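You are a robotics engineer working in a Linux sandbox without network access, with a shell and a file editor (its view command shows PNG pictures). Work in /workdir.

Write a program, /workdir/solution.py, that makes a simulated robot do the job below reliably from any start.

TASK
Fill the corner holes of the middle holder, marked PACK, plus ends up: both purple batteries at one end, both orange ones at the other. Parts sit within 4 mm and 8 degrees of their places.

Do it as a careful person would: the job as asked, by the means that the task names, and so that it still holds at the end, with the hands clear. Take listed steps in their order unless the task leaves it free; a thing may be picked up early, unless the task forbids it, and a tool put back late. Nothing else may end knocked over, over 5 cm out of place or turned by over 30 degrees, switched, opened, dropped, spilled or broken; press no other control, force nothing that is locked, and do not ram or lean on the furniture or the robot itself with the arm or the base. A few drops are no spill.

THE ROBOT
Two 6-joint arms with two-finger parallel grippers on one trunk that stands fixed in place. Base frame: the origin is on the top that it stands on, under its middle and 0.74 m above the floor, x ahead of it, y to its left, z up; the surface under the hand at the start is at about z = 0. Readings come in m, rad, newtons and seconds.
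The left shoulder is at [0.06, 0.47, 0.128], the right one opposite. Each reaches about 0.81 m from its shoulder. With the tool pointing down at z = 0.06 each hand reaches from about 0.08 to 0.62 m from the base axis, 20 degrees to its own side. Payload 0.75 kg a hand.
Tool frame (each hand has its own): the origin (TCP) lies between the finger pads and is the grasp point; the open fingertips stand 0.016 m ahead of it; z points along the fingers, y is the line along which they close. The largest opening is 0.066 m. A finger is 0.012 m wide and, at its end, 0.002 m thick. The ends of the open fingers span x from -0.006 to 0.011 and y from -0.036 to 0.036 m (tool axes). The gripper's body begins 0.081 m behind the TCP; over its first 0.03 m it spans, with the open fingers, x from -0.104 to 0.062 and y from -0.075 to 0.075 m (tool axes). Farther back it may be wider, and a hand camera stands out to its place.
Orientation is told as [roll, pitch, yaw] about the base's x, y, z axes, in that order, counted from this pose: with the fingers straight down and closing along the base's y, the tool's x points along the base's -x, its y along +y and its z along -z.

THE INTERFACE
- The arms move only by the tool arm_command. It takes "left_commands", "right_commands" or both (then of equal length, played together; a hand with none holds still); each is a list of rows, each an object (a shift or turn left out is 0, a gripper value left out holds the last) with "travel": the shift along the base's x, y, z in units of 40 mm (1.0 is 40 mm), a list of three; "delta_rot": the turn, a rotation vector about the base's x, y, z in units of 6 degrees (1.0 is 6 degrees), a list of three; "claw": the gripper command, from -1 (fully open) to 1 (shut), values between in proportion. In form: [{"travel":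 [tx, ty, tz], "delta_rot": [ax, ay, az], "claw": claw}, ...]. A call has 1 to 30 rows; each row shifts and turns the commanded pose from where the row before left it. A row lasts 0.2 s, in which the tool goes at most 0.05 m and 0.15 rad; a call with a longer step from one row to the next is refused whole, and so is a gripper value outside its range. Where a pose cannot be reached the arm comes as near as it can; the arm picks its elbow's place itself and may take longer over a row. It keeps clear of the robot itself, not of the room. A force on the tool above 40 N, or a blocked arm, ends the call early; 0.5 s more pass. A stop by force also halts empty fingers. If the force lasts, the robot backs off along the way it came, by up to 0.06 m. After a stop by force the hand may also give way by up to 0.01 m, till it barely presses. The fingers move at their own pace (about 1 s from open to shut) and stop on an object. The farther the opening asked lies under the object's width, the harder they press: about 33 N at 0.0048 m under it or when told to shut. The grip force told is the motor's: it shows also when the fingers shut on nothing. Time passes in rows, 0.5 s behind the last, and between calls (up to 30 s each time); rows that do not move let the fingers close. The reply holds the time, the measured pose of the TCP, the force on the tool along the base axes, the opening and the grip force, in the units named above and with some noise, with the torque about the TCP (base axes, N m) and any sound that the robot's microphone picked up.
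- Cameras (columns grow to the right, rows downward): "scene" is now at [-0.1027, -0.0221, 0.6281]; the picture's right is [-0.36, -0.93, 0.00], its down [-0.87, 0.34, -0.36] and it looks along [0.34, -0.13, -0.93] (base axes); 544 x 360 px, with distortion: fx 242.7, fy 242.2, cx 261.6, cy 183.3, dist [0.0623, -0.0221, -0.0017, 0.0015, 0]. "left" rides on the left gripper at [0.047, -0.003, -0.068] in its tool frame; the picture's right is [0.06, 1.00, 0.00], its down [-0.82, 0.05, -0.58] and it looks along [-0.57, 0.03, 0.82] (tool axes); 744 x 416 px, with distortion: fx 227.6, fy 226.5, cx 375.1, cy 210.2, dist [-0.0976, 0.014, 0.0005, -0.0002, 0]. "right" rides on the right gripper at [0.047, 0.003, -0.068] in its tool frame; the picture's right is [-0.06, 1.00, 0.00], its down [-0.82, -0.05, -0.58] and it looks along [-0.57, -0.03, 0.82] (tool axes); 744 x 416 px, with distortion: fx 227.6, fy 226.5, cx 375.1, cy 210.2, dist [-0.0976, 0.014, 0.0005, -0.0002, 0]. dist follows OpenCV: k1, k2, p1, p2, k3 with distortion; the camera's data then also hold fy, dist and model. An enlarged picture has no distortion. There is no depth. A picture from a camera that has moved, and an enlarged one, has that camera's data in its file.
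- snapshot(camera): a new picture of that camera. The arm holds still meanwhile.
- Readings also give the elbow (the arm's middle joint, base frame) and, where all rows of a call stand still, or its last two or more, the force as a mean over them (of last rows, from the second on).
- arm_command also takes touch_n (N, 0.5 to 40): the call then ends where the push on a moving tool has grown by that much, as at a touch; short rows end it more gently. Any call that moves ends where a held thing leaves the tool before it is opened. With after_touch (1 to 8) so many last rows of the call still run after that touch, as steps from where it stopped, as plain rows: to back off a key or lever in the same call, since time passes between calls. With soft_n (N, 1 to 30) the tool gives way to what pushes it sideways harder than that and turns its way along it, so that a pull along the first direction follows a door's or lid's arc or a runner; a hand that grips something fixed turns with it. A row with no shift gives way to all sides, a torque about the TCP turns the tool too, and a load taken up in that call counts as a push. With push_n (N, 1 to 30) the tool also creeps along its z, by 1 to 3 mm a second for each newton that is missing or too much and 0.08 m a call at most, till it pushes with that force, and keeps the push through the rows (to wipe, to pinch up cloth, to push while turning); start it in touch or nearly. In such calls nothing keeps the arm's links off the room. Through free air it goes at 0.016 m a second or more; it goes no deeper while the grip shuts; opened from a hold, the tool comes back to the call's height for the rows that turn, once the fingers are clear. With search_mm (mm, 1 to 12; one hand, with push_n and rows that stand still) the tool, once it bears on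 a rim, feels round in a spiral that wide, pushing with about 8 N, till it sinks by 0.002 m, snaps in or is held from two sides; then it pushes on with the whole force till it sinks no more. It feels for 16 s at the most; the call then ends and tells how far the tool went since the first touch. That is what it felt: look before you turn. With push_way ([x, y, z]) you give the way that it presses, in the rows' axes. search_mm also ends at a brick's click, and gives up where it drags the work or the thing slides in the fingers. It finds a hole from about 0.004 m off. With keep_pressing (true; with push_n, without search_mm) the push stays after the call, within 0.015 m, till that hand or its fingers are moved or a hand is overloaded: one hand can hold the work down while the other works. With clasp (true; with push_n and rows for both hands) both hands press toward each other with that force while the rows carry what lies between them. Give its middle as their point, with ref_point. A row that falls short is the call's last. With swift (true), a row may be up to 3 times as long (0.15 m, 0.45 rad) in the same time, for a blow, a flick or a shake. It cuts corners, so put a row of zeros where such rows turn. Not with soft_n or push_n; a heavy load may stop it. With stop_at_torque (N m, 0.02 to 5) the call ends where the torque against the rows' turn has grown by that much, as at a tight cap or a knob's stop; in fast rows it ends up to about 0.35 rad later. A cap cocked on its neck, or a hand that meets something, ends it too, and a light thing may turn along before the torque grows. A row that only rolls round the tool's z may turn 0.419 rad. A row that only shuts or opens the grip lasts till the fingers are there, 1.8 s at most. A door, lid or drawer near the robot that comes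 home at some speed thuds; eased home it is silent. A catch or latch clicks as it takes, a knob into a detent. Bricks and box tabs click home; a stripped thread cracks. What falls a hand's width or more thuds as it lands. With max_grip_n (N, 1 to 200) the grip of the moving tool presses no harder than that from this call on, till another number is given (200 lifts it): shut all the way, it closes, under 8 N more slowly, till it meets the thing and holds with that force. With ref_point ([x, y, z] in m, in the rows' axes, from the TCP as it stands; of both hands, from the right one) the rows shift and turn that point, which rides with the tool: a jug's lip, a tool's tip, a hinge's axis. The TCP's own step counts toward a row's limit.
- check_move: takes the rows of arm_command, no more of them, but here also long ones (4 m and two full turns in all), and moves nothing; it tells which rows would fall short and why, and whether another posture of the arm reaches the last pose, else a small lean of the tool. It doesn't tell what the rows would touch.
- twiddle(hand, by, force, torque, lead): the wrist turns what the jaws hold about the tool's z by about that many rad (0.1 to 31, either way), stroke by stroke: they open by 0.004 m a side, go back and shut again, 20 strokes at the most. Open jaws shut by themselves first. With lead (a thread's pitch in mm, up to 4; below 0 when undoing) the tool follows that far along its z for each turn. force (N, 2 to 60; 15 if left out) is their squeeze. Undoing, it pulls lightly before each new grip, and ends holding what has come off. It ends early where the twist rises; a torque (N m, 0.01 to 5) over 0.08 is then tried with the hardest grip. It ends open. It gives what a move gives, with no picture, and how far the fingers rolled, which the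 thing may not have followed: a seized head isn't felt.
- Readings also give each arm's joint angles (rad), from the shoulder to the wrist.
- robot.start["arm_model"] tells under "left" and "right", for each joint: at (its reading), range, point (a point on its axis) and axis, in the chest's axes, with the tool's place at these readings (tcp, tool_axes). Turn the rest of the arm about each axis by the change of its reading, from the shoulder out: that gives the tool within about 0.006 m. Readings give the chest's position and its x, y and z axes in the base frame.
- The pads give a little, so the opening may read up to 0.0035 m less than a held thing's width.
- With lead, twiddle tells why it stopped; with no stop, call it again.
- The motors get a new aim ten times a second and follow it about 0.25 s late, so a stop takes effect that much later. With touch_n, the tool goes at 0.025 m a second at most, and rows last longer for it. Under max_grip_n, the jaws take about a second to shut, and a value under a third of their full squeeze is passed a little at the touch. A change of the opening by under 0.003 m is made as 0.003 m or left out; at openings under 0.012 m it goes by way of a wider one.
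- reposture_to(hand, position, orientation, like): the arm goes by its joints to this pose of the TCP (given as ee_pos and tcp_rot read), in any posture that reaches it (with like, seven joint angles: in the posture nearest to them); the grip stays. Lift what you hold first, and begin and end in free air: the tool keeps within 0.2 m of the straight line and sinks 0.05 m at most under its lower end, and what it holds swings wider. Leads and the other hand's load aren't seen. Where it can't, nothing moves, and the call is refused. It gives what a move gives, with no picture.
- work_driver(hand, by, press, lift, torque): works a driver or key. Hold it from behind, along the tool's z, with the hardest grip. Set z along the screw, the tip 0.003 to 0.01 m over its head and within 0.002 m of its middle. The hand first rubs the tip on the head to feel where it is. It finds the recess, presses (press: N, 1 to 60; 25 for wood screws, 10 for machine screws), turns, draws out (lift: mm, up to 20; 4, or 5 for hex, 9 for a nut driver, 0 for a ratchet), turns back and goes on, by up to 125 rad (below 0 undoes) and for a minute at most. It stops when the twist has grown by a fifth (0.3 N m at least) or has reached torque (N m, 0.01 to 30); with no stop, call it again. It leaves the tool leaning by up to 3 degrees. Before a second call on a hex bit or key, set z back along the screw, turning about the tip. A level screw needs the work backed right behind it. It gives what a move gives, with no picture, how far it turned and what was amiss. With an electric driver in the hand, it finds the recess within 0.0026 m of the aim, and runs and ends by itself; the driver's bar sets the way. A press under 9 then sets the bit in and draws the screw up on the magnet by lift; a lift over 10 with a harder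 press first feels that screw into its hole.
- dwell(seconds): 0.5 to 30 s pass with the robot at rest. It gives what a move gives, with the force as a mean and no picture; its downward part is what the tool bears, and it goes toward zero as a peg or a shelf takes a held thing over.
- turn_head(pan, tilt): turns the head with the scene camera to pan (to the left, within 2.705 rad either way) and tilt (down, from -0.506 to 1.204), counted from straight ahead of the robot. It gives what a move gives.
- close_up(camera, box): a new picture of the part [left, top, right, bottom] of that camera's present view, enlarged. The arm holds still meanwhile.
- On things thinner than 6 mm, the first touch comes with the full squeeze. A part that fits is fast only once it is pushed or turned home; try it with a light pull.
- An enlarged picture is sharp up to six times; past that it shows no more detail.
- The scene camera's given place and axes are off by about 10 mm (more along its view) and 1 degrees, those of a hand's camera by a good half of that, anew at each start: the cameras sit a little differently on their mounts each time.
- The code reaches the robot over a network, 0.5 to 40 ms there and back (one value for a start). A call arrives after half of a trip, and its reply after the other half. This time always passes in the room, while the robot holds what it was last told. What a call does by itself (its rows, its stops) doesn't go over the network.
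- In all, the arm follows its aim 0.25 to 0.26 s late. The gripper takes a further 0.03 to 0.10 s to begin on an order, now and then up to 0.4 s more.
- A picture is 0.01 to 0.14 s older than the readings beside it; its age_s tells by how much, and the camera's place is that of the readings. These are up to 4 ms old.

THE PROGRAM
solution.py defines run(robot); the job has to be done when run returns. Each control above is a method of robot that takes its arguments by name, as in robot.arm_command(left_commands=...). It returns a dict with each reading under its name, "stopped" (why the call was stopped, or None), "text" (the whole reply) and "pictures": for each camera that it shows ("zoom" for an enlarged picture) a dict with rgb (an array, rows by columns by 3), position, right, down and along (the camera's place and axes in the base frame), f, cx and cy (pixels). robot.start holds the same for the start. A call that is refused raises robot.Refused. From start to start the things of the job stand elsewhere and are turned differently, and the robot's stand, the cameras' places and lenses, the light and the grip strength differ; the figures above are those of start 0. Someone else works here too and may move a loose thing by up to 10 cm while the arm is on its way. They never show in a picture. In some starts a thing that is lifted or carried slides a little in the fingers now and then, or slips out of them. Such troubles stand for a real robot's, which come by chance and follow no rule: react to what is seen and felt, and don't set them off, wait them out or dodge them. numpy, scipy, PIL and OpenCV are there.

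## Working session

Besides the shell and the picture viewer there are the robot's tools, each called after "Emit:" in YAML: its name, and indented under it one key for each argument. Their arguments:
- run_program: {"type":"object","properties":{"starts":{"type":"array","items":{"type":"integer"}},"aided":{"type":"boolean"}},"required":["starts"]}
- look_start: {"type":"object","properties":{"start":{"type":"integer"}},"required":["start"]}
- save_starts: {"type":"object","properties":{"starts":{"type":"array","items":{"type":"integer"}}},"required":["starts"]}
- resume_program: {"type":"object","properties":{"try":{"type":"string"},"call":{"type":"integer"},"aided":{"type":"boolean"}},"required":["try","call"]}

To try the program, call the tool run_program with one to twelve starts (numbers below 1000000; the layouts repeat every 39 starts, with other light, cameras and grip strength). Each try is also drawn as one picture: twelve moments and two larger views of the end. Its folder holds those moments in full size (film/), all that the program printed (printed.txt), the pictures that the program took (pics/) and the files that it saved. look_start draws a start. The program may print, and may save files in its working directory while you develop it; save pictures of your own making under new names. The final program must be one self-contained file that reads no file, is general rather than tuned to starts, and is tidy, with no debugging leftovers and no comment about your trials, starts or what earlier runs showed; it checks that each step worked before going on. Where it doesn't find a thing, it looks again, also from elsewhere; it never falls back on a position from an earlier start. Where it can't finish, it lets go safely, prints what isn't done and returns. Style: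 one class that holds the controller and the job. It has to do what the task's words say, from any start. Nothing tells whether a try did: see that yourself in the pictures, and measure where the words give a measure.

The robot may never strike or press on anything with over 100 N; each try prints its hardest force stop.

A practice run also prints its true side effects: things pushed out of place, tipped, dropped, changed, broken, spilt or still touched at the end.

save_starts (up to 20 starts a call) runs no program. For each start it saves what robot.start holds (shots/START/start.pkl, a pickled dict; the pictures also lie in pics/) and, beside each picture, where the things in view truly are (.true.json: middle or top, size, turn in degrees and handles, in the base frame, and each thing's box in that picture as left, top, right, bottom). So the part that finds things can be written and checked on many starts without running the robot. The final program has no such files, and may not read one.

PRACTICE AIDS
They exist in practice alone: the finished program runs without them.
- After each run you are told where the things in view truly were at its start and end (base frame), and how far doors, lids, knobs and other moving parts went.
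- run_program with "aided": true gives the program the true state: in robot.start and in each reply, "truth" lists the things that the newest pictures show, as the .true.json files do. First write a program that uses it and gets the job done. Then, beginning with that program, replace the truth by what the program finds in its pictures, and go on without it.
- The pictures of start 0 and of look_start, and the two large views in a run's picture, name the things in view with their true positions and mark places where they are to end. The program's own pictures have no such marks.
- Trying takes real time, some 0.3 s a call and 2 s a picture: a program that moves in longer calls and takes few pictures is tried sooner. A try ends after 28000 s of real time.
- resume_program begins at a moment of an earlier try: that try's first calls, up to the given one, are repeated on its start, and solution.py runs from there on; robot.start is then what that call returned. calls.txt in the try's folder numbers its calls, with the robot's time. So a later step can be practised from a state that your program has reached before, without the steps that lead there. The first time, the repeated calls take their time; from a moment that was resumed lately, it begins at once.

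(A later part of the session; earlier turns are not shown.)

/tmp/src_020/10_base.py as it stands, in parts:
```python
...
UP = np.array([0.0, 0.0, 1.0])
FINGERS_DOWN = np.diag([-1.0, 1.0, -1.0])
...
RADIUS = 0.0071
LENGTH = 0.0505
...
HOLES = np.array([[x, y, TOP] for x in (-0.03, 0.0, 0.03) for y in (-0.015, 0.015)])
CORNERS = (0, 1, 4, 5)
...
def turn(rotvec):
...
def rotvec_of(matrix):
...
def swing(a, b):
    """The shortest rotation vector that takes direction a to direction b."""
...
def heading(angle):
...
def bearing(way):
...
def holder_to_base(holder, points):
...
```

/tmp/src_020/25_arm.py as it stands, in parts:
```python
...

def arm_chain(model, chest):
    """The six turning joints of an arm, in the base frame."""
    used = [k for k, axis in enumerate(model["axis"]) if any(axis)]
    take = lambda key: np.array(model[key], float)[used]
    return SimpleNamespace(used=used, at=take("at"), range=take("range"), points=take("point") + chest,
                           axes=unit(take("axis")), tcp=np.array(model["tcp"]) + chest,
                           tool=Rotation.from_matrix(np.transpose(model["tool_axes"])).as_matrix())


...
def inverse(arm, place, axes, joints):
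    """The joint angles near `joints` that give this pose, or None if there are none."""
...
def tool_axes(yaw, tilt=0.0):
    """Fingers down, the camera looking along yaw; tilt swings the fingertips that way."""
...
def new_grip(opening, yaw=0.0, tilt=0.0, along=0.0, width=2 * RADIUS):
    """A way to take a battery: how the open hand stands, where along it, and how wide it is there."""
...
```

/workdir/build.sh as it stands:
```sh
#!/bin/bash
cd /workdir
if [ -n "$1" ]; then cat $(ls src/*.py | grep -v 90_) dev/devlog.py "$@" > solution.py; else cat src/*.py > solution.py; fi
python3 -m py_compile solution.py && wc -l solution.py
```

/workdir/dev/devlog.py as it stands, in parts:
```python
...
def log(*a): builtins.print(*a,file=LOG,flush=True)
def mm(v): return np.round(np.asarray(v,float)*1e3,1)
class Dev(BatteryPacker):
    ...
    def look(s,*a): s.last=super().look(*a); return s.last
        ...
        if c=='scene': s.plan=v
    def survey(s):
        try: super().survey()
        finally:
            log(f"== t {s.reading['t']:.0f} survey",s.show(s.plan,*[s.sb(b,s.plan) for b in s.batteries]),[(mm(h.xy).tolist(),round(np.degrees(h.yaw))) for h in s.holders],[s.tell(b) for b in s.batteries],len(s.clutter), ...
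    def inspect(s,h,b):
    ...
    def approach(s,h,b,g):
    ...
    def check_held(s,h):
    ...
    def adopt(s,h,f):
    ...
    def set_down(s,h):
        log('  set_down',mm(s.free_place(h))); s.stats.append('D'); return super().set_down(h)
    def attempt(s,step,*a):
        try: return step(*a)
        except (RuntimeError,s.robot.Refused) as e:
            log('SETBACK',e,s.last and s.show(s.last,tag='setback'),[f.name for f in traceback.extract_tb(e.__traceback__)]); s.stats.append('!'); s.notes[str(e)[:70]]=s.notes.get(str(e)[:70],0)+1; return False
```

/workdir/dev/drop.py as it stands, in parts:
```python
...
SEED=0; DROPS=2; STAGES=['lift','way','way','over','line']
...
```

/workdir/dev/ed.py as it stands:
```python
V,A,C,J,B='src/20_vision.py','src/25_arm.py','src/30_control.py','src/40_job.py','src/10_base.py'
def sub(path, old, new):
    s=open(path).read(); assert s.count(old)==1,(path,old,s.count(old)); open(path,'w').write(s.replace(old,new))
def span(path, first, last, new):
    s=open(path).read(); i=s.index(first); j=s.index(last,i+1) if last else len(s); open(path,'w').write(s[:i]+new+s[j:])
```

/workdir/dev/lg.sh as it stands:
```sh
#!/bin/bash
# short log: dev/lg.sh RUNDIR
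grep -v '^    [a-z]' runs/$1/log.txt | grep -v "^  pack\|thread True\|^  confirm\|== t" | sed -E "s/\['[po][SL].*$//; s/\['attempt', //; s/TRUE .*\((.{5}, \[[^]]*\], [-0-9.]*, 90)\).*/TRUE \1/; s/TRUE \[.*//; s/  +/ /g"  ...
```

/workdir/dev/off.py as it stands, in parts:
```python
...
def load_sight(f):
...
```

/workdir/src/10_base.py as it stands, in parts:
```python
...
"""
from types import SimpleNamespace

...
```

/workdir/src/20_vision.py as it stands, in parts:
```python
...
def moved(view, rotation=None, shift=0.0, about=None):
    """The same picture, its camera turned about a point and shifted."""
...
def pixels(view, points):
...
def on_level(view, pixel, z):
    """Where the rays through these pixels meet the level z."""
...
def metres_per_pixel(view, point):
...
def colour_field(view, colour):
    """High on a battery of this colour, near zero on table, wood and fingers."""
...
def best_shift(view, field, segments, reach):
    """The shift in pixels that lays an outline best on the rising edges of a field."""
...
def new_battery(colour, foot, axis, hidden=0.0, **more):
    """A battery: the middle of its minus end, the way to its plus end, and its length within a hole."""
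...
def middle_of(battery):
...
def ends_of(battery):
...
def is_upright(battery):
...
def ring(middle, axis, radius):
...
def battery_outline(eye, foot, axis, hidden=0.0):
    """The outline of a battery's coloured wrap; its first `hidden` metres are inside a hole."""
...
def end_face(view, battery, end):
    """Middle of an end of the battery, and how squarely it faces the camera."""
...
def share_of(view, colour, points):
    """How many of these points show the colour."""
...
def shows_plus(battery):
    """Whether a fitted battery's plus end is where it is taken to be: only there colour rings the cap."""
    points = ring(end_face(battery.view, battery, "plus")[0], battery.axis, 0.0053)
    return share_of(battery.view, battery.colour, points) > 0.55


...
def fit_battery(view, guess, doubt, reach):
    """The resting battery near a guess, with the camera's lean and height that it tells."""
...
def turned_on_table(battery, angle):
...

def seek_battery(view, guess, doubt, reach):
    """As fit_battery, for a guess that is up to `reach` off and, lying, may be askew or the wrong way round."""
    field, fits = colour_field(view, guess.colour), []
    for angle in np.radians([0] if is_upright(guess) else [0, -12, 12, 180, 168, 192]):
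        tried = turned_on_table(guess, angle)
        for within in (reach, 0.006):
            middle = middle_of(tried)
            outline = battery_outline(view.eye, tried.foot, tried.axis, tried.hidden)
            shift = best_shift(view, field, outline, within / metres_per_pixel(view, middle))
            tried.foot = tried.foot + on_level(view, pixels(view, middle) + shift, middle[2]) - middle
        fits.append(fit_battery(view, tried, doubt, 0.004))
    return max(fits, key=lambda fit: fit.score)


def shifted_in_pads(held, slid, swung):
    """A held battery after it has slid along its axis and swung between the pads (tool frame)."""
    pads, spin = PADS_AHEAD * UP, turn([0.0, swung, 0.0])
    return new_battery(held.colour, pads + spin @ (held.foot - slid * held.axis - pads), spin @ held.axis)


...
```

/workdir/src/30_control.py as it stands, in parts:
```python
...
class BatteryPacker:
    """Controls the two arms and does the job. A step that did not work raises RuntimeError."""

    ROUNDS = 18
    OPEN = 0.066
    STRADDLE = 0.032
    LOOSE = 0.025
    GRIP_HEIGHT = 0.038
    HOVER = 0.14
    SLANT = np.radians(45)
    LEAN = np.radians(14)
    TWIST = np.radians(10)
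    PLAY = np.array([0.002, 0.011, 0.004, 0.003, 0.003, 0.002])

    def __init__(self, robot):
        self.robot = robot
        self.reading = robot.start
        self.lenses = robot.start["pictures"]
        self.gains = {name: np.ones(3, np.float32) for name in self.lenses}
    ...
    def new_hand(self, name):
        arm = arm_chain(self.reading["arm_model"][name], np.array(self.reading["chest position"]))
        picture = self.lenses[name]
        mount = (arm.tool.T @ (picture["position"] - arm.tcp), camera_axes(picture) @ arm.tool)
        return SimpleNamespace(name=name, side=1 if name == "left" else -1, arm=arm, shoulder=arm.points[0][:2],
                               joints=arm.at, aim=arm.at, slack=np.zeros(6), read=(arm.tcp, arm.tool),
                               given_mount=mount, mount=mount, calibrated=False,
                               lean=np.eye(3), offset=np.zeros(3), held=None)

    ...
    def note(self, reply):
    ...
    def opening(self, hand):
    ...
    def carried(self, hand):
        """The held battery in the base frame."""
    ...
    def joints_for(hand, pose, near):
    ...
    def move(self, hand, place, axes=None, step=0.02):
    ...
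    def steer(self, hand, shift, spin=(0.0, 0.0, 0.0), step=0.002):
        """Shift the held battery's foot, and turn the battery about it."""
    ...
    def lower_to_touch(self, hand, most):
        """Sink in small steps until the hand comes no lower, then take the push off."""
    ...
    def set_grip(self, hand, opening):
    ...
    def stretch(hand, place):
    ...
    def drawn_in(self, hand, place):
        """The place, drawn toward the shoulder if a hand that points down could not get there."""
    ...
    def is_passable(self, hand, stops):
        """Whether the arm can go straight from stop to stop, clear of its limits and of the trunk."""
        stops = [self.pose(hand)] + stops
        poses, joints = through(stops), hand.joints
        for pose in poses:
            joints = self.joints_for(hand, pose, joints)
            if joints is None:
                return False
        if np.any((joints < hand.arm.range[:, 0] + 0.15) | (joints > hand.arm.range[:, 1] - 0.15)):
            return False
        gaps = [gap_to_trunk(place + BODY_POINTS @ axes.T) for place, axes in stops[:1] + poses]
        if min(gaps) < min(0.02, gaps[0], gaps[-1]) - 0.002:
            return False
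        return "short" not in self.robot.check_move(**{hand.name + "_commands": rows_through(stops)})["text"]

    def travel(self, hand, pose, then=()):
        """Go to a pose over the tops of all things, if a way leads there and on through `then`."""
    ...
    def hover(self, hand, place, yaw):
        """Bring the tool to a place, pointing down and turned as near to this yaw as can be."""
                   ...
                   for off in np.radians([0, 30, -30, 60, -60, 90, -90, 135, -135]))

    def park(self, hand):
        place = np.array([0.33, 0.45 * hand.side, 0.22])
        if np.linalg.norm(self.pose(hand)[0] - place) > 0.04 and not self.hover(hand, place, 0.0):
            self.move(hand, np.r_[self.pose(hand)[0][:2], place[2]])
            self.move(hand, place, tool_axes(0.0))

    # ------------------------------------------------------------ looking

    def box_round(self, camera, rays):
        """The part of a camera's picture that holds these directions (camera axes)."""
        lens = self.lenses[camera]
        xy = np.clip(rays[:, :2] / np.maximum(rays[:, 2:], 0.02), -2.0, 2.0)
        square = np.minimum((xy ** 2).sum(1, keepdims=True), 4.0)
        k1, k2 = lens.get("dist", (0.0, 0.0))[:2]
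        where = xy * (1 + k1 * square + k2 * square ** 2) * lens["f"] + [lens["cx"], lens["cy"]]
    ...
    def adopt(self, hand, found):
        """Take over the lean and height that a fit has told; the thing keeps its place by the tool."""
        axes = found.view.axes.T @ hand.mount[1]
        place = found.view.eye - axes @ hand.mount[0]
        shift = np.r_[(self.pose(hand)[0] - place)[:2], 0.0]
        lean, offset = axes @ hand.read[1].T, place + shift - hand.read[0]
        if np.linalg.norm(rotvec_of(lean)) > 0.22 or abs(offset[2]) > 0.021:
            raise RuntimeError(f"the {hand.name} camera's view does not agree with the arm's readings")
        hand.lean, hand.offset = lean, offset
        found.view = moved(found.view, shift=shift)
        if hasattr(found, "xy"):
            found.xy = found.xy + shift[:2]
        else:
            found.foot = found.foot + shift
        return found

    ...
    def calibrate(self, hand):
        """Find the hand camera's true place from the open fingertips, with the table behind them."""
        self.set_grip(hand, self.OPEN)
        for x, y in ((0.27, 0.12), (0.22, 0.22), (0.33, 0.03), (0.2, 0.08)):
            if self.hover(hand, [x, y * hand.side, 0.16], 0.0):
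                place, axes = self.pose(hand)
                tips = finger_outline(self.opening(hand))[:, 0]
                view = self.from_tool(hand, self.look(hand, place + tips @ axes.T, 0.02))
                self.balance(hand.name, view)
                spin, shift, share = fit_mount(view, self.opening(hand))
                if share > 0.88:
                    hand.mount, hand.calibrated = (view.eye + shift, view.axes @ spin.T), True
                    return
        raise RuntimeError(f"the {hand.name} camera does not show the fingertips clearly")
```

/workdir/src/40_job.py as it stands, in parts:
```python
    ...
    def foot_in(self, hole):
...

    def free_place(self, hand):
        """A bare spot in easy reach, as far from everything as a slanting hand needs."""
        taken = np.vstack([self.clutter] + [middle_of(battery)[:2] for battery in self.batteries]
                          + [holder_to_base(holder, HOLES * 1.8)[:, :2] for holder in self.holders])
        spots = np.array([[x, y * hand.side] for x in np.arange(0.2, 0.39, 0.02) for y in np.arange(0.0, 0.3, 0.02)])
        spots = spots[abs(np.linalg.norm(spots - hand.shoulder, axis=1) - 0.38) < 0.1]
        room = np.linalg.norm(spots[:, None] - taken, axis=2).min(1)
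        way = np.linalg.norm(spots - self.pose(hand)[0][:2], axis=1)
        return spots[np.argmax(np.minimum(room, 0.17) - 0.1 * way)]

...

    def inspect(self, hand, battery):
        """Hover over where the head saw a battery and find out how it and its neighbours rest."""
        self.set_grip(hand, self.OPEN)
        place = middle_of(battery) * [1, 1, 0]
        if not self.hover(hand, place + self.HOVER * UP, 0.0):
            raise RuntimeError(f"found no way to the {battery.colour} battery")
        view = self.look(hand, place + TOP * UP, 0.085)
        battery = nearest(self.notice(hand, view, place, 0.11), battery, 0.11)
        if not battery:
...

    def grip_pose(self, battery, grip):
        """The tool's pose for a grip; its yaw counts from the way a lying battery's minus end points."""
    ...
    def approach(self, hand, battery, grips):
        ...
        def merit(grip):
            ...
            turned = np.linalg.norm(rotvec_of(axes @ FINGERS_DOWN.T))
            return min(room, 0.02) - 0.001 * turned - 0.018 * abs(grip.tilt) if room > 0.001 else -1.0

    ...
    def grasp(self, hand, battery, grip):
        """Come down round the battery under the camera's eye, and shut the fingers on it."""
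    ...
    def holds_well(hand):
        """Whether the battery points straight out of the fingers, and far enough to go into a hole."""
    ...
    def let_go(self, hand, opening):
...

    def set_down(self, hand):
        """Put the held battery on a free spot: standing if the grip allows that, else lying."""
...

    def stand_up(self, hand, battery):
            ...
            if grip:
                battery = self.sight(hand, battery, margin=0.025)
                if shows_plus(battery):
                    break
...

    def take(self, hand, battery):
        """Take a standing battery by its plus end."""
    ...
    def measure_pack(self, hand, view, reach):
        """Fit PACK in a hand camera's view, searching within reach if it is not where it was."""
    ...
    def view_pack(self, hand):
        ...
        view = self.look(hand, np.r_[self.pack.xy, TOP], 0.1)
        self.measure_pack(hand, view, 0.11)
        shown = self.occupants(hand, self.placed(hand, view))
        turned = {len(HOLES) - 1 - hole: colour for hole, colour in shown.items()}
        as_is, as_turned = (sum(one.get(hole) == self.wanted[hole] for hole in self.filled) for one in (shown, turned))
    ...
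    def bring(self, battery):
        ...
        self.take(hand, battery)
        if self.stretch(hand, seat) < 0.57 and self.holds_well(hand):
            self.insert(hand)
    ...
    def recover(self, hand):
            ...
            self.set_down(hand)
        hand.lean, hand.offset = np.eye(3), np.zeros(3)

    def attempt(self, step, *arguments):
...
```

```bash
cd /workdir && cat > /tmp/ed5.py <<'E'
exec(open('dev/ed.py').read())
span(V,'def seek_battery(','def shifted_in_pads(','''def seek_battery(view, guess, reach, either_way):
    """As fit_battery, for a guess that is up to `reach` off and, if it lies, askew or the wrong way round."""
    field, fits = colour_field(view, guess.colour), []
    angles = [0] if is_upright(guess) else [0, -12, 12] + [180, 168, 192] * either_way
    for angle, raised in product(np.radians(angles), (0.0, -0.012, 0.012)):
        seen_from, tried = moved(view, shift=raised * UP), turned_on_table(guess, angle)
        for within in (reach, 0.006):
            middle = middle_of(tried)
            outline = battery_outline(seen_from.eye, tried.foot, tried.axis, tried.hidden)
            shift = best_shift(seen_from, field, outline, within / metres_per_pixel(seen_from, middle))
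            tried.foot = tried.foot + on_level(seen_from, pixels(seen_from, middle) + shift, middle[2]) - middle
        fits.append(fit_battery(seen_from, tried, (0.06, 0.01), 0.004))
    return max(fits, key=lambda fit: fit.score)


''')
sub(B,'from types import SimpleNamespace','from itertools import product\nfrom types import SimpleNamespace')
span(J,'    def free_place(self, hand):','    def inspect(self','''    def reaches_pack(self, hand):
        return all(self.stretch(hand, self.foot_in(hole)) < 0.575 for hole in CORNERS)

    def free_spots(self, hand, reach):
        """Bare spots within this reach, the best first: roomy, near, and open to a hand that reaches PACK."""
        taken = np.vstack([self.clutter] + [middle_of(battery)[:2] for battery in self.batteries]
                          + [holder_to_base(holder, HOLES * 1.8)[:, :2] for holder in self.holders])
        spots = [spot for spot in np.mgrid[0.18:0.41:0.025, -0.4:0.41:0.025].reshape(2, -1).T
                 if 0.28 < self.stretch(hand, spot) < reach]
        placers = [one for one in self.hands if self.reaches_pack(one)]

        def merit(spot):
            room = np.linalg.norm(taken - spot, axis=1).min()
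            handy = any(self.stretch(one, spot) < 0.555 for one in placers)
            return min(room, 0.15) + 0.08 * handy - 0.1 * np.linalg.norm(spot - self.pose(hand)[0][:2])

        return sorted(spots, key=merit, reverse=True)[:30]

    # ------------------------------------------------------------ taking a battery

    def sight(self, hand, battery, margin=0.013, either_way=False):
        """Measure a resting battery with the hand camera."""
        view = self.look(hand, ends_of(battery), margin)
        found = fit_battery(view, battery, (0.04, 0.006), 0.004)
        if found.score < 0.65 or either_way:
            sought = seek_battery(view, battery, margin, either_way)
            found = sought if sought.score > found.score + 0.05 else found
        if found.score < 0.45:
            raise RuntimeError(f"lost sight of the {battery.colour} battery")
        return self.adopt(hand, found)

''')
sub(J,'''        self.set_grip(hand, self.OPEN)
        place = middle_of(battery) * [1, 1, 0]
''','''        self.set_grip(hand, self.OPEN)
        hand.lean, hand.offset = hand.usual
        place = middle_of(battery) * [1, 1, 0]
''')
sub(J,'''        hand.lean, hand.offset = np.eye(3), np.zeros(3)
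''','')
sub(C,'lean=np.eye(3), offset=np.zeros(3), held=None)','lean=np.eye(3), offset=np.zeros(3), usual=(np.eye(3), np.zeros(3)), held=None)')
sub(J,'''        self.measure_pack(hand, view, 0.11)
        shown =''','''        self.measure_pack(hand, view, 0.11)
        hand.usual = hand.lean, hand.offset
        shown =''')
sub(C,'abs(offset[2]) > 0.021','abs(offset[2]) > 0.028')
sub(J,'''            return min(room, 0.02) - 0.001 * turned - 0.018 * abs(grip.tilt) if room > 0.001 else -1.0''',
'''            awkward = 0.001 * turned + 0.018 * abs(grip.tilt) + 0.3 * grip.width
            return min(room, 0.02) - awkward if room > 0.001 else -1.0''')
span(J,'    def set_down(self, hand):','    def take(self','''    def laying_poses(self, hand, standing):
        """Poses that put the held battery on the table, those with most room now and for the next grip first.

        A slanting hand needs a way at right angles to its arm, so a lying battery is laid along that.
        """
        straight = hand.held.axis[2] < -0.9
        options = []
        for spot, angle in product(self.free_spots(hand, 0.54 if straight else 0.43), (90, -90, 60, -60, 120, -120)):
            yaw = bearing(spot - hand.shoulder) + np.radians(angle) * hand.side
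            axes = tool_axes(yaw if standing else yaw - bearing(FINGERS_DOWN @ hand.held.axis))
            axis = UP if standing else heading(yaw)
            axes = turn(swing(axes @ hand.held.axis, axis)) @ axes
            middle = np.r_[spot, LENGTH / 2 if standing else RADIUS]
            pose = middle - axes @ middle_of(hand.held), axes
            rooms = [self.room(pose, self.opening(hand) + 0.02)] * 2
            if not standing:
                ways = (new_battery(hand.held.colour, middle - LENGTH / 2 * way, way) for way in (axis, -axis))
                rooms = [min(rooms[0], self.room(self.grip_pose(way, self.SLANTING), self.STRADDLE)) for way in ways]
            if rooms[0] > 0.002:
                options.append((np.minimum(rooms, 0.02) @ [2.0, 1.0], pose))
        return [pose for _, pose in sorted(options, key=lambda option: -round(option[0], 2))]

    def set_down(self, hand):
        """Put the held battery on a free spot: standing if the grip allows that, else lying."""
        standing = hand.held.axis[2] < -0.45
        if not any(self.travel(hand, (place + 0.018 * UP, axes), [(place, axes)])
                   for place, axes in self.laying_poses(hand, standing)[:40]):
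            self.park(hand)
            raise RuntimeError("found no way to a free spot")
        if standing and self.check_held(hand):
            self.steer(hand, np.zeros(3), swing(self.carried(hand).axis, UP))
        self.lower_to_touch(hand, 0.05)
        self.let_go(hand, min(self.opening(hand) + 0.02, self.OPEN))

    def face_plus_end(self, hand, battery):
        """Slant the hand behind a lying battery's plus end; returns the battery and whether that could be done."""
        minus_seen = False
        for _ in range(2):
            if self.approach(hand, battery, [self.SLANTING]):
                battery = self.sight(hand, battery, 0.04, either_way=True)
                minus_seen = end_face(battery.view, battery, "minus")[1] > 0
                if not minus_seen:
                    return battery, shows_plus(battery)
            elif minus_seen:
                break
            else:
                battery = turned_on_table(battery, np.pi)
        return battery, False

    def stand_up(self, hand, battery):
        """Stand a lying battery on its minus end; where there is no room for that, lay it in the open."""
        battery, faced = self.face_plus_end(hand, battery)
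        grip = self.SLANTING
        if not faced:
            across = [new_grip(self.LOOSE, yaw, along=along) for yaw in (0.0, np.pi) for along in (0.0, -0.014, 0.014)]
            by_ends = [new_grip(self.OPEN, yaw, width=LENGTH) for yaw in (-np.pi / 2, np.pi / 2)]
            grip = self.approach(hand, battery, across + by_ends)
            if not grip:
                raise RuntimeError(f"there is no room for the fingers round the {battery.colour} battery")
            battery = self.sight(hand, battery, 0.035)
        self.grasp(hand, battery, grip)
        self.set_down(hand)

''')
sub(J,'battery = self.sight(hand, battery, margin=0.025)\n        if not shows_plus','battery = self.sight(hand, battery, 0.025)\n        if not shows_plus')
sub(C,'''    SLANT = np.radians(45)
''','''    SLANTING = new_grip(STRADDLE, tilt=np.radians(45), along=0.003)
''')
sub(C,'ROUNDS = 18','ROUNDS = 30')
sub(C,'''            joints = self.joints_for(hand, pose, joints)
            if joints is None:
                return False
        if np.any''','''            joints = self.joints_for(hand, pose, joints)
            if joints is None or joints[WRIST_BEND] < min(0.3, hand.joints[WRIST_BEND] - 0.02):
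                return False
        if np.any''')
sub(C,'"""Whether the arm can go straight from stop to stop, clear of its limits and of the trunk."""','"""Whether the arm can go straight from stop to stop: wrist bent, clear of its limits and of the trunk."""')
sub(A,'def arm_chain(model, chest):','WRIST_BEND = 4\n\n\ndef arm_chain(model, chest):')
span(C,'    def park(self, hand):','    # ------------------------------------------------------------ looking','''    def unwind(self, hand, place):
        """Go by the joints to a place, pointing down, from a posture that no straight way leads out of."""
        here = self.pose(hand)[0]
        if here[2] < 0.15:
            self.move(hand, self.drawn_in(hand, np.r_[here[:2], 0.17]))
        like = np.zeros(7)
        like[hand.arm.used] = inverse(hand.arm, place, FINGERS_DOWN, hand.arm.at)
        self.note(self.robot.reposture_to(hand=hand.name, position=place.tolist(), orientation=[0.0, 0.0, 0.0],
                                          like=like.tolist()))
        arrived = np.linalg.norm(hand.read[0] - place) < 0.03
        hand.aim = inverse(hand.arm, place, FINGERS_DOWN, hand.joints) if arrived else hand.joints
        hand.slack = np.zeros(6)

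    def park(self, hand):
        place = np.array([0.33, 0.45 * hand.side, 0.22])
        if np.linalg.norm(self.pose(hand)[0] - place) > 0.04 and not self.hover(hand, place, 0.0):
            self.unwind(hand, place)

''')
sub(J,"if self.stretch(hand, seat) < 0.57 and self.holds_well(hand):","if self.stretch(hand, seat) < 0.575 and self.holds_well(hand):")
D='dev/devlog.py'
sub(D,"log('  set_down',mm(s.free_place(h))); s.stats.append('D'); return super().set_down(h)","s.stats.append('D'); t=time.time()\n        try: return super().set_down(h)\n        finally: log('  set_down',mm(s.pose(h)[0]),np.degrees(h.joints).round(),round(time.time()-t))")
sub(D,"    def attempt(s,","    def unwind(s,h,p):\n        log('  UNWIND',np.degrees(h.joints).round()); s.stats.append('U'); super().unwind(h,p); log('   ->',np.degrees(h.joints).round(),np.degrees(h.aim).round(),mm(h.read[0]))\n    def attempt(s,")
sub('dev/drop.py',"    def survey(s):\n","    def survey(s):\n        if len(s.tried)==1 and not s.notes and FORCE_UNWIND: s.unwind(s.hands[0],np.array([.33,.45,.22])); s.unwind(s.hands[1],np.array([.33,-.45,.22]))\n")
sub('dev/drop.py',"SEED=0;","FORCE_UNWIND=True; SEED=0;")
E
python3 /tmp/ed5.py && ./build.sh dev/drop.py; cat > /tmp/a.py <<'E'
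exec(open('dev/off.py').read())
import time
ims=[];sc=[]
fs=sorted(glob.glob('runs/022*/sight_*.pkl')); t=time.time()
for f in fs:
    v,g=load_sight(f); face=end_face(v,g,'plus')[1]
    if face<.5 or is_upright(g): continue
    r=seek_battery(v,g,.04,True); fp=end_face(r.view,r,'plus')[1]
    print(f"{f[14:16]} {f[-7:-4]} {r.score:.2f} {'PLUS' if fp>0 else 'minus'} {fp>0 and shows_plus(r)} {(r.view.eye-v.eye)[2]*1e3:.0f}",end=' | ')
print(time.time()-t)
E
python3 /tmp/a.py
```

```text
1684 solution.py
29 050 0.84 minus False 4 | 29 060 0.75 minus False 11 | 29 063 0.68 minus False 13 | 29 066 0.81 minus False 9 | 29 069 0.84 minus False -1 | 29 082 0.64 PLUS False 15 | 29 095 0.79 minus False -4 | 29 096 0.94 PLUS True 0 | 29 097 0.94 PLUS True 0 | 29 119 0.67 minus False 16 | 29 127 0.66 PLUS False 16 | 29 131 0.66 PLUS False 14 | 30 061 0.99 PLUS True 4 | 30 062 0.91 PLUS True 4 | 30 063 0.89 PLUS True -0 | 32 049 0.91 PLUS True 3 | 32 050 0.84 PLUS False -0 | 32 051 0.87 PLUS True -0 | 32 052 0.79 PLUS True 0 | 32 071 0.72 minus False 6 | 32 077 0.72 minus False 8 | 32 078 0.78 PLUS True -7 | 32 081 0.73 minus False 7 | 32 084 0.83 PLUS True -4 | 32 087 0.82 PLUS True -3 | 32 090 0.73 minus False 7 | 32 091 0.79 PLUS True -10 | 33 076 0.95 PLUS True 3 | 33 077 0.97 PLUS True -1 | 33 078 0.75 PLUS True -0 | 34 046 0.88 minus False -1 | 34 047 0.94 PLUS True 7 | 34 048 0.96 PLUS True -0 | 34 049 0.98 PLUS True -0 | 34 050 0.78 PLUS True -1 | 34 074 0.86 PLUS True 5 | 34 075 0.00 PLUS False 0 | 34 078 0.90 PLUS True 6 | 34 079 0.91 PLUS True 1 | 34 080 0.98 PLUS True 0 | 38.55767464637756
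```

```bash
cd /workdir && cat > /tmp/a.py <<'E'
exec(open('dev/off.py').read())
import time
truth={'29 050':0,'29 060':1,'29 063':1,'29 069':0,'29 082':1,'29 095':1,'29 119':1,'32 071':0,'32 077':0,'32 078':1,'32 081':0,'32 084':1,'32 087':1,'32 091':1,'34 046':0,'34 074':1}
def seek(view, guess, reach, angles, raises, fr, doubt):
    field, fits = colour_field(view, guess.colour), []
    for angle, raised in product(np.radians(angles), raises):
        seen_from, tried = moved(view, shift=raised * UP), turned_on_table(guess, angle)
        for within in (reach, 0.006):
            middle = middle_of(tried)
            outline = battery_outline(seen_from.eye, tried.foot, tried.axis, tried.hidden)
            shift = best_shift(seen_from, field, outline, within / metres_per_pixel(seen_from, middle))
            tried.foot = tried.foot + on_level(seen_from, pixels(seen_from, middle) + shift, middle[2]) - middle
        fits.append(fit_battery(seen_from, tried, doubt, fr))
    return max(fits, key=lambda fit: fit.score)
for raises,fr,doubt in (((0,-.012,.012),.008,(.1,.02)),((0,-.012,.012,.024),.005,(.1,.02)),((0,),.01,(.15,.03))):
  print(raises,fr,doubt)
  for k,tr in truth.items():
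    v,g=load_sight(f'runs/022_start{k[:2]}/sight_{k[3:]}.pkl')
    a,b=(seek(v,g,.04,np.array([0,-12,12])+o,raises,fr,doubt) for o in (0,180))
    r=a if tr else b
    print(f"{k} {tr} +{a.score:.2f} {shows_plus(a):d} -{b.score:.2f} z{(r.view.eye-v.eye)[2]*1e3:.0f} {np.degrees(np.linalg.norm(rotvec_of(r.view.axes.T@v.axes))):.0f}°",end=' | ')
  print()
E
python3 /tmp/a.py
```

```text
(0, -0.012, 0.012) 0.008 (0.1, 0.02)
29 050 0 +0.59 0 -0.84 z4 2° | 29 060 1 +0.71 0 -0.87 z11 3° | 29 063 1 +0.93 1 -0.68 z2 6° | 29 069 0 +0.62 0 -0.86 z-1 2° | 29 082 1 +0.64 0 -0.52 z17 1° | 29 095 1 +1.00 1 -0.76 z-9 2° | 29 119 1 +0.64 0 -0.49 z13 3° | 32 071 0 +0.48 0 -0.72 z6 1° | 32 077 0 +0.48 0 -0.72 z8 3° | 32 078 1 +0.78 1 -0.60 z-7 3° | 32 081 0 +0.62 0 -0.71 z7 1° | 32 084 1 +0.83 1 -0.48 z-4 1° | 32 087 1 +0.82 1 -0.46 z-3 1° | 32 091 1 +0.79 1 -0.58 z-10 1° | 34 046 0 +0.62 0 -0.88 z-1 4° | 34 074 1 +0.87 1 -0.71 z5 1° | 
(0, -0.012, 0.012, 0.024) 0.005 (0.1, 0.02)
29 050 0 +0.59 0 -0.83 z4 2° | 29 060 1 +0.94 1 -0.88 z3 6° | 29 063 1 +0.93 1 -0.87 z2 6° | 29 069 0 +0.62 0 -0.86 z-1 2° | 29 082 1 +0.87 1 -0.74 z9 6° | 29 095 1 +1.00 1 -0.76 z-9 2° | 29 119 1 +0.86 1 -0.71 z2 8° | 32 071 0 +0.49 0 -0.72 z6 1° | 32 077 0 +0.48 0 -0.72 z8 3° | 32 078 1 +0.78 1 -0.60 z-7 3° | 32 081 0 +0.45 0 -0.72 z7 1° | 32 084 1 +0.83 1 -0.48 z-4 1° | 32 087 1 +0.82 1 -0.46 z-3 1° | 32 091 1 +0.79 1 -0.58 z-10 1° | 34 046 0 +0.62 0 -0.88 z-1 4° | 34 074 1 +0.86 1 -0.79 z5 2° | 
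(0,) 0.01 (0.15, 0.03)
29 050 0 +0.59 0 -0.79 z5 2° | 29 060 1 +0.70 0 -0.53 z12 2° | 29 063 1 +0.65 0 -0.57 z13 0° | 29 069 0 +0.61 0 -0.84 z-1 2° | 29 082 1 +0.64 0 -0.55 z17 2° | 29 095 1 +1.00 1 -0.54 z-9 2° | 29 119 1 +0.67 0 -0.50 z14 3° | 32 071 0 +0.48 0 -0.72 z6 1° | 32 077 0 +0.47 0 -0.72 z8 3° | 32 078 1 +0.78 1 -0.60 z-7 3° | 32 081 0 +0.45 0 -0.71 z7 1° | 32 084 1 +0.82 1 -0.58 z-4 1° | 32 087 1 +0.81 1 -0.40 z-3 1° | 32 091 1 +0.74 1 -0.47 z-11 3° | 34 046 0 +0.44 1 -0.88 z-1 4° | 34 074 1 +0.86 1 -0.70 z5 2° | 
```

```bash
cd /workdir && python3 - <<'E'
s=open('/tmp/a.py').read()
s=s.replace("seen_from, tried = moved(view, shift=raised * UP), turned_on_table(guess, angle)","seen_from, tried = moved(view, turn(np.radians(raised[0])*view.axes[0]), raised[1] * UP, middle_of(guess)), turned_on_table(guess, angle)")
s=s.replace("(((0,-.012,.012),.008,(.1,.02)),((0,-.012,.012,.024),.005,(.1,.02)),((0,),.01,(.15,.03)))","(([(0,0),(7,0),(-7,0)],.005,(.1,.015)),([(0,0),(6,0),(-6,0),(0,.012),(0,-.012)],.005,(.1,.015)))")
open('/tmp/a.py','w').write(s)
E
python3 /tmp/a.py
```

```text
[(0, 0), (7, 0), (-7, 0)] 0.005 (0.1, 0.015)
29 050 0 +0.59 0 -0.79 z5 2° | 29 060 1 +0.70 0 -0.87 z13 2° | 29 063 1 +0.93 1 -0.73 z2 6° | 29 069 0 +0.61 0 -0.84 z-1 2° | 29 082 1 +0.66 0 -0.55 z12 3° | 29 095 1 +1.00 1 -0.80 z-9 2° | 29 119 1 +0.66 0 -0.50 z14 2° | 32 071 0 +0.58 0 -0.72 z6 1° | 32 077 0 +0.63 0 -0.72 z8 3° | 32 078 1 +0.77 1 -0.62 z-7 3° | 32 081 0 +0.57 0 -0.72 z7 1° | 32 084 1 +0.82 1 -0.59 z-4 1° | 32 087 1 +0.81 1 -0.50 z-3 1° | 32 091 1 +0.79 1 -0.58 z-10 1° | 34 046 0 +0.62 0 -0.88 z-1 4° | 34 074 1 +0.86 1 -0.79 z5 2° | 
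[(0, 0), (6, 0), (-6, 0), (0, 0.012), (0, -0.012)] 0.005 (0.1, 0.015)
29 050 0 +0.59 0 -0.83 z4 2° | 29 060 1 +0.71 0 -0.87 z11 3° | 29 063 1 +0.66 0 -0.76 z12 1° | 29 069 0 +0.62 0 -0.86 z-1 2° | 29 082 1 +0.66 0 -0.55 z13 3° | 29 095 1 +1.00 1 -0.76 z-9 2° | 29 119 1 +0.66 0 -0.49 z14 2° | 32 071 0 +0.62 0 -0.72 z6 1° | 32 077 0 +0.62 0 -0.72 z8 3° | 32 078 1 +0.78 1 -0.60 z-7 3° | 32 081 0 +0.59 0 -0.72 z7 1° | 32 084 1 +0.83 1 -0.59 z-4 1° | 32 087 1 +0.82 1 -0.50 z-3 1° | 32 091 1 +0.79 1 -0.58 z-10 1° | 34 046 0 +0.62 0 -0.88 z-1 4° | 34 074 1 +0.87 1 -0.79 z5 1° | 
```

```bash
cd /workdir && python3 - <<'E'
s=open('/tmp/a.py').read()
s=s.replace("(([(0,0),(7,0),(-7,0)],.005,(.1,.015)),([(0,0),(6,0),(-6,0),(0,.012),(0,-.012)],.005,(.1,.015)))","(([(0,0)],.018,(.1,.015)),([(0,0),(0,.015),(0,-.015)],.014,(.1,.015)),(list(product((0,7,-7),(0,.015,-.015))),.005,(.1,.015)))")
open('/tmp/a.py','w').write(s)
E
python3 /tmp/a.py
```

```text
[(0, 0)] 0.018 (0.1, 0.015)
29 050 0 +0.59 0 -0.79 z5 2° | 29 060 1 +0.69 0 -0.50 z12 2° | 29 063 1 +0.65 0 -0.57 z13 0° | 29 069 0 +0.61 0 -0.83 z-1 2° | 29 082 1 +0.63 0 -0.52 z15 2° | 29 095 1 +0.59 1 -0.56 z-14 4° | 29 119 1 +0.64 0 -0.50 z14 2° | 32 071 0 +0.48 0 -0.72 z6 1° | 32 077 0 +0.48 0 -0.71 z8 3° | 32 078 1 +0.77 1 -0.60 z-7 3° | 32 081 0 +0.45 0 -0.72 z7 1° | 32 084 1 +0.82 1 -0.60 z-4 1° | 32 087 1 +0.81 1 -0.59 z-3 1° | 32 091 1 +0.79 1 -0.58 z-10 1° | 34 046 0 +0.51 1 -0.88 z-1 4° | 34 074 1 +0.86 1 -0.60 z5 2° | 
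[(0, 0), (0, 0.015), (0, -0.015)] 0.014 (0.1, 0.015)
29 050 0 +0.60 0 -0.85 z4 2° | 29 060 1 +0.97 1 -0.87 z7 5° | 29 063 1 +0.93 1 -0.88 z2 6° | 29 069 0 +0.62 0 -0.85 z-1 2° | 29 082 1 +0.88 1 -0.54 z9 6° | 29 095 1 +1.00 1 -0.60 z-9 2° | 29 119 1 +0.89 1 -0.53 z9 6° | 32 071 0 +0.65 0 -0.72 z6 1° | 32 077 0 +0.50 0 -0.73 z9 3° | 32 078 1 +0.78 1 -0.60 z-7 3° | 32 081 0 +0.60 0 -0.72 z7 1° | 32 084 1 +0.83 1 -0.59 z-4 1° | 32 087 1 +0.83 1 -0.61 z-4 1° | 32 091 1 +0.79 1 -0.58 z-10 1° | 34 046 0 +0.63 0 -0.90 z-1 4° | 34 074 1 +0.87 1 -0.70 z5 2° | 
[(0, 0), (0, 0.015), (0, -0.015), (7, 0), (7, 0.015), (7, -0.015), (-7, 0), (-7, 0.015), (-7, -0.015)] 0.005 (0.1, 0.015)
29 050 0 +0.65 0 -0.85 z4 2° | 29 060 1 +0.94 1 -0.87 z3 6° | 29 063 1 +0.93 1 -0.88 z2 6° | 29 069 0 +0.68 0 -0.87 z-1 2° | 29 082 1 +0.84 1 -0.79 z3 8° | 29 095 1 +1.00 1 -0.80 z-9 2° | 29 119 1 +0.86 1 -0.83 z2 8° | 32 071 0 +0.58 0 -0.72 z6 1° | 32 077 0 +0.63 0 -0.72 z8 3° | 32 078 1 +0.79 1 -0.62 z-7 3° | 32 081 0 +0.57 0 -0.72 z7 1° | 32 084 1 +0.84 1 -0.59 z-4 1° | 32 087 1 +0.84 1 -0.61 z-3 1° | 32 091 1 +0.79 1 -0.58 z-10 1° | 34 046 0 +0.80 0 -0.92 z-1 4° | 34 074 1 +0.86 1 -0.79 z5 2° | 
```

```bash
cd /workdir && cat > /tmp/ed6.py <<'E'
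exec(open('dev/ed.py').read())
sub(V,'(0.0, -0.012, 0.012)','(0.0, -0.015, 0.015)')
sub(V,'''fit_battery(seen_from, tried, (0.06, 0.01), 0.004))
    return max(fits, key=lambda fit: fit.score)''','''fit_battery(seen_from, tried, (0.1, 0.015), 0.014))
    return max(fits, key=lambda fit: fit.score + 0.08 * shows_plus(fit))''')
sub(V,'''    points = ring(end_face(battery.view, battery, "plus")[0], battery.axis, 0.0053)
    return share_of(battery.view, battery.colour, points) > 0.55''','''    middle, facing = end_face(battery.view, battery, "plus")
    return facing > 0.3 and share_of(battery.view, battery.colour, ring(middle, battery.axis, 0.0053)) > 0.55''')
E
python3 /tmp/ed6.py && ./build.sh dev/drop.py
```

```text
1684 solution.py
```

Emit:
run_program:
  starts: [29,32,33,34,38,0]
  aided: true

```text
start 29: the program ran to its end; ended at 323 s after 355 calls; force stops 0; side effects: none; picture: runs/023_start29/film.png
truly, at the start (base frame, m): purple battery middle [0.111, 0.032, 0.056], turned -70.0 degrees; purple battery middle [0.192, -0.129, 0.025], turned -46.0 degrees; orange battery middle [0.141, 0.183, 0.025], turned -28.0 degrees; orange battery middle [0.181, 0.126, 0.025], turned 124.0 degrees; pack holder middle [0.11, 0.05, 0.015], turned -90.0 degrees; alkaline rack middle [0.11, -0.21, 0.015], turned -90.0 degrees; small stock bin middle [0.5, 0.33, 0.035], turned -93.0 degrees; lithium rack middle [0.11, 0.31, 0.015], turned -90.0 degrees; small stock bin middle [0.5, 0.47, 0.035], turned -88.0 degrees
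truly, at the end (base frame, m): purple battery middle [0.118, 0.022, 0.028], turned -68.0 degrees; purple battery middle [0.087, 0.022, 0.028], turned 30.0 degrees; orange battery middle [0.088, 0.082, 0.028], turned 162.0 degrees; orange battery middle [0.118, 0.082, 0.028], turned 122.0 degrees; small stock bin middle [0.5, 0.47, 0.035], turned -88.0 degrees; small stock bin middle [0.5, 0.33, 0.035], turned -93.0 degrees; lithium rack middle [0.11, 0.31, 0.015], turned -90.0 degrees; alkaline rack middle [0.11, -0.21, 0.015], turned -90.0 degrees
{1: 'over', 2: 'over'}
Done: all four corner holes of PACK hold their batteries, plus ends up.
+UU[over]!+[over]!+D+ {'the purple battery slipped out of the fingers': 1, 'the orange battery slipped out of the fingers': 1}

start 32: the program ran to its end; ended at 416 s after 439 calls; force stops 0; side effects: none; picture: runs/023_start32/film.png
truly, at the start (base frame, m): purple battery middle [0.111, 0.032, 0.056], turned -70.0 degrees; purple battery middle [0.152, -0.114, 0.025], turned 88.0 degrees; orange battery middle [0.185, 0.27, 0.025], turned -63.0 degrees; orange battery middle [0.062, 0.17, 0.025], turned 112.0 degrees; small stock bin middle [0.5, 0.47, 0.035], turned -88.0 degrees; small stock bin middle [0.5, 0.33, 0.035], turned -93.0 degrees; lithium rack middle [0.11, 0.31, 0.015], turned -90.0 degrees; alkaline rack middle [0.11, -0.21, 0.015], turned -90.0 degrees
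truly, at the end (base frame, m): purple battery middle [0.088, 0.022, 0.028], turned 101.0 degrees; purple battery middle [0.119, 0.021, 0.028], turned 82.0 degrees; orange battery middle [0.12, 0.081, 0.028], turned -65.0 degrees; orange battery middle [0.09, 0.082, 0.028], turned 113.0 degrees; small stock bin middle [0.5, 0.47, 0.035], turned -88.0 degrees; small stock bin middle [0.5, 0.33, 0.035], turned -93.0 degrees; lithium rack middle [0.11, 0.31, 0.015], turned -90.0 degrees; alkaline rack middle [0.11, -0.21, 0.015], turned -90.0 degrees
{1: 'lift', 0: 'way'}
Done: all four corner holes of PACK hold their batteries, plus ends up.
[way]!+[lift]!D++D!DD+ {'the purple battery slipped out of the fingers': 2, 'the left arm was stopped: stopped in row 1 (left hand): the held thing': 1}

start 33: the program ran to its end; ended at 222 s after 241 calls; force stops 0; side effects: none; picture: runs/023_start33/film.png
truly, at the start (base frame, m): purple battery middle [0.111, 0.032, 0.056], turned -70.0 degrees; purple battery middle [0.04, -0.153, 0.025], turned -177.0 degrees; orange battery middle [0.242, 0.133, 0.025], turned 30.0 degrees; orange battery middle [0.173, 0.004, 0.025], turned -94.0 degrees; small stock bin middle [0.5, 0.33, 0.035], turned -93.0 degrees; lithium rack middle [0.11, 0.31, 0.015], turned -90.0 degrees; small stock bin middle [0.5, 0.47, 0.035], turned -88.0 degrees; alkaline rack middle [0.11, -0.21, 0.015], turned -90.0 degrees; pack holder middle [0.11, 0.05, 0.015], turned -90.0 degrees
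truly, at the end (base frame, m): purple battery middle [0.12, 0.021, 0.028], turned -63.0 degrees; purple battery middle [0.09, 0.021, 0.028], turned -180.0 degrees; orange battery middle [0.119, 0.081, 0.028], turned 35.0 degrees; orange battery middle [0.088, 0.081, 0.028], turned -89.0 degrees; small stock bin middle [0.5, 0.47, 0.035], turned -88.0 degrees; small stock bin middle [0.5, 0.33, 0.035], turned -93.0 degrees; lithium rack middle [0.11, 0.31, 0.015], turned -90.0 degrees; alkaline rack middle [0.11, -0.21, 0.015], turned -90.0 degrees
{3: 'lift', 0: 'lift'}
Done: all four corner holes of PACK hold their batteries, plus ends up.
![lift]+++[lift]+ {'the purple battery does not show its plus end': 1}

start 34: the program ran to its end; ended at 378 s after 408 calls; force stops 0; side effects: none; picture: runs/023_start34/film.png
truly, at the start (base frame, m): purple battery middle [0.111, 0.032, 0.056], turned -70.0 degrees; purple battery middle [0.249, -0.261, 0.025], turned -28.0 degrees; orange battery middle [0.243, 0.144, 0.025], turned 170.0 degrees; orange battery middle [0.117, 0.201, 0.025], turned 16.0 degrees; pack holder middle [0.11, 0.05, 0.015], turned -90.0 degrees; alkaline rack middle [0.11, -0.21, 0.015], turned -90.0 degrees; lithium rack middle [0.11, 0.31, 0.015], turned -90.0 degrees; small stock bin middle [0.5, 0.33, 0.035], turned -93.0 degrees; small stock bin middle [0.5, 0.47, 0.035], turned -88.0 degrees
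truly, at the end (base frame, m): purple battery middle [0.095, 0.025, 0.028], turned 8.0 degrees; purple battery middle [0.125, 0.024, 0.028], turned -27.0 degrees; orange battery middle [0.095, 0.085, 0.028], turned -65.0 degrees; orange battery middle [0.125, 0.085, 0.028], turned 13.0 degrees; small stock bin middle [0.5, 0.47, 0.035], turned -88.0 degrees; small stock bin middle [0.5, 0.33, 0.035], turned -93.0 degrees; lithium rack middle [0.11, 0.31, 0.015], turned -90.0 degrees; alkaline rack middle [0.11, -0.21, 0.015], turned -90.0 degrees
{1: 'way', 0: 'over'}
Done: all four corner holes of PACK hold their batteries, plus ends up.
[over]!+[way]!+D+DD+ {'the purple battery slipped out of the fingers': 1, 'the orange battery slipped out of the fingers': 1}

start 38: the program ran to its end; ended at 443 s after 471 calls; force stops 0; side effects: none; picture: runs/023_start38/film.png
truly, at the start (base frame, m): purple battery middle [0.111, 0.032, 0.056], turned -70.0 degrees; purple battery middle [0.119, -0.294, 0.025], turned -93.0 degrees; orange battery middle [0.08, 0.186, 0.025], turned 45.0 degrees; orange battery middle [0.15, 0.227, 0.025], turned 78.0 degrees; pack holder middle [0.11, 0.05, 0.015], turned -90.0 degrees; alkaline rack middle [0.11, -0.21, 0.015], turned -90.0 degrees; lithium rack middle [0.11, 0.31, 0.015], turned -90.0 degrees; small stock bin middle [0.5, 0.33, 0.035], turned -93.0 degrees; small stock bin middle [0.5, 0.47, 0.035], turned -88.0 degrees
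truly, at the end (base frame, m): purple battery middle [0.132, 0.021, 0.028], turned -72.0 degrees; purple battery middle [0.102, 0.021, 0.028], turned 127.0 degrees; orange battery middle [0.101, 0.081, 0.028], turned 47.0 degrees; orange battery middle [0.131, 0.082, 0.028], turned 66.0 degrees; small stock bin middle [0.5, 0.47, 0.035], turned -88.0 degrees; small stock bin middle [0.5, 0.33, 0.035], turned -93.0 degrees; lithium rack middle [0.11, 0.31, 0.015], turned -90.0 degrees; alkaline rack middle [0.11, -0.21, 0.015], turned -90.0 degrees
{3: 'way', 1: 'way'}
Done: all four corner holes of PACK hold their batteries, plus ends up.
+UU[way]!++D!D[way]!DD+ {'the purple battery slipped out of the fingers': 2, 'lost sight of the purple battery': 1}

start 0: the program ran to its end; ended at 243 s after 258 calls; force stops 0; side effects: none; picture: runs/023_start0/film.png
truly, at the start (base frame, m): purple battery middle [0.111, 0.032, 0.056], turned -70.0 degrees; purple battery middle [0.169, -0.264, 0.007], turned -119.0 degrees; orange battery middle [0.228, 0.146, 0.025], turned 41.0 degrees; orange battery middle [0.005, 0.11, 0.025], turned 47.0 degrees; small stock bin middle [0.5, 0.33, 0.035], turned -93.0 degrees; alkaline rack middle [0.131, -0.196, 0.015], turned -120.0 degrees; lithium rack middle [0.11, 0.31, 0.015], turned -90.0 degrees; small stock bin middle [0.5, 0.47, 0.035], turned -88.0 degrees; pack holder middle [0.11, 0.05, 0.015], turned -90.0 degrees
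truly, at the end (base frame, m): purple battery middle [0.122, 0.019, 0.028], turned -70.0 degrees; purple battery middle [0.092, 0.019, 0.028], turned 37.0 degrees; orange battery middle [0.122, 0.079, 0.028], turned 40.0 degrees; orange battery middle [0.092, 0.079, 0.028], turned 15.0 degrees; small stock bin middle [0.5, 0.47, 0.035], turned -88.0 degrees; small stock bin middle [0.5, 0.33, 0.035], turned -93.0 degrees; lithium rack middle [0.11, 0.31, 0.015], turned -90.0 degrees; alkaline rack middle [0.131, -0.196, 0.015], turned -120.0 degrees
{3: 'line', 0: 'lift'}
Done: all four corner holes of PACK hold their batteries, plus ends up.
[lift]+UU++D[line]! {'the purple battery slipped out of the fingers': 1}
```

```bash
cd /workdir && dev/lg.sh 023_start33 | head -9; dev/lg.sh 023_start38 | grep -B7 -A4 "SETBACK lost"; dev/lg.sh 023_start38 | grep -A1 UNW; dev/lg.sh 023_start32 | grep -B9 -A3 "SETBACK the left"; grep -h "^  pack" runs/02[23]*/log.txt | sed 's/.*SH//' | python3 -c "
import sys,numpy as np
v=np.array([x for l in sys.stdin for p in eval(l).values() for x in p]); print(np.histogram(v,[0,.02,.1,.25,.4,.6,.8,1.01])[0])"
```

```text
PLAN {3: 'lift', 0: 'lift'}
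inspect left pS [105. 39. 55.3] 0.55
 found #1 pS [103.2 17.7 55.2] 0.89 lean [3.8 1.3 0. ] dz 1.9 
 grip (0, 0, 0.0, 0.032, 32)
 sight #2 pS [99.7 18. 55.2] 0.86 in tool [ 3.6 1.2 64.5] lean [ 3.8 1.4 -0. ] dz -1.2
SETBACK the purple battery does not show its plus end #3 'one_round', 'bring', 'take']
inspect left pSh [115. 41.7 28.2] 0.83
 found #5 pS [103.1 17. 55.3] 0.86 lean [3.6 1.7 0. ] dz 0.2 
 grip (0, 0, 0.0, 0.032, 32)
 sight #52 pL [ 126.7 -103.4 7.1] 0.84 in tool [-0.7 1.4 39.6] lean [-2.4 -0.9 -0. ] dz -0.2
 sight #53 pL [ 127.9 -102.2 7.1] 0.73 in tool [ 1. 0.2 10.6] lean [-2.4 -1. -0. ] dz -0.4
 set_down [ 280.6 -125.9 53.6] [ 56. 16. 103. 3. 60. -92.] 22
 TRUE 'pur', [286.0, -118.0, 7.0], 61.0, 90
inspect right pL [ 274. -114.3 7.1] 0.95
 found #55 pL [ 285.6 -122.2 7.1] 0.96 lean [-0.7 -1.2 0. ] dz 4.2 []
 grip (0, 45, 0.003, 0.032, 23)
SETBACK lost sight of the purple battery #56 'one_round', 'bring', 'stand_up', 'face_plus_end', 'sight', 'sight']
 TRUE 'pur', [196.0, -133.0, 7.0], 36.0, 90
inspect right pL [ 186.9 -127.7 7.1] 0.94
 found #58 pL [ 193.9 -141.1 7.1] 1.00 lean [-1.4 -0.9 0. ] dz 0.5 []
 grip (0, 45, 0.003, 0.032, 21)
 UNWIND [80. 22. 85. 3. 74. 78.]
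 -> [ 5. -16. 109. -0. 88. 4.] [ 4. -17. 109. -0. 88. 4.] [331.6 448.5 215.1]
 UNWIND [ 3. -16. 107. 1. 89. 3.]
 -> [ 4. -16. 109. 0. 88. 4.] [ 4. -17. 109. 0. 88. 4.] [ 330. -450.3 218.3]
 TRUE 'pur', [286.0, 151.0, 7.0], -55.0, 90
inspect left pL [279.3 147.6 7.1] 0.97
 found #72 pL [284.6 144.3 7.1] 0.84 lean [ 0.3 3. -0. ] dz 0.4 []
 grip (0, 45, 0.003, 0.032, 23)
 sight #73 pL [282.4 152.3 7.1] 0.95 in tool [33. -9.9 53.3] lean [ 1. 1.6 -0. ] dz 3.5
 sight #74 pL [282.6 151.8 7.1] 0.86 in tool [15.1 -0.7 36.9] lean [ 0.3 2.5 -0. ] dz 2.5
 sight #75 pL [283. 150.7 7.1] 0.60 in tool [-4.1 2. 17.7] lean [ 0.4 2.4 -0. ] dz 2.8
 sight #76 pL [283.1 150.8 7.1] 0.64 in tool [-4.6 1.5 17.4] lean [ 0.4 2.4 -0. ] dz 2.5
 set_down [290.2 147.8 78.7] [41. 30. 85. 28. 95. 39.] 10
SETBACK the left arm was stopped: stopped in row 1 (left hand): the held thing left the tool; the commanded pose is now the measured one #77 'one_round', 'bring', 'stand_
 TRUE 'pur', [316.0, 118.0, 7.0], 49.0, 90
inspect left pL [308.2 117.5 7.1] 0.84
 found #79 pL [321.1 112.4 7.1] 0.99 lean [ 0.4 -0.5 0. ] dz -2.1 []
[417  31   1   0   0  14 113]
```

```bash
cd /workdir && grep "SETBACK the left" runs/023_start32/log.txt | cut -c120-420; python3 mont.py /tmp/m.png 2 0.8 runs/023_start32/dbg_07{6,7}.jpg runs/023_start33/dbg_00{2,3}.jpg
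```

```text
 the measured one #77 ['attempt', 'one_round', 'bring', 'stand_up', 'set_down', 'set_down', '<genexpr>', 'travel', 'follow', 'send']
```

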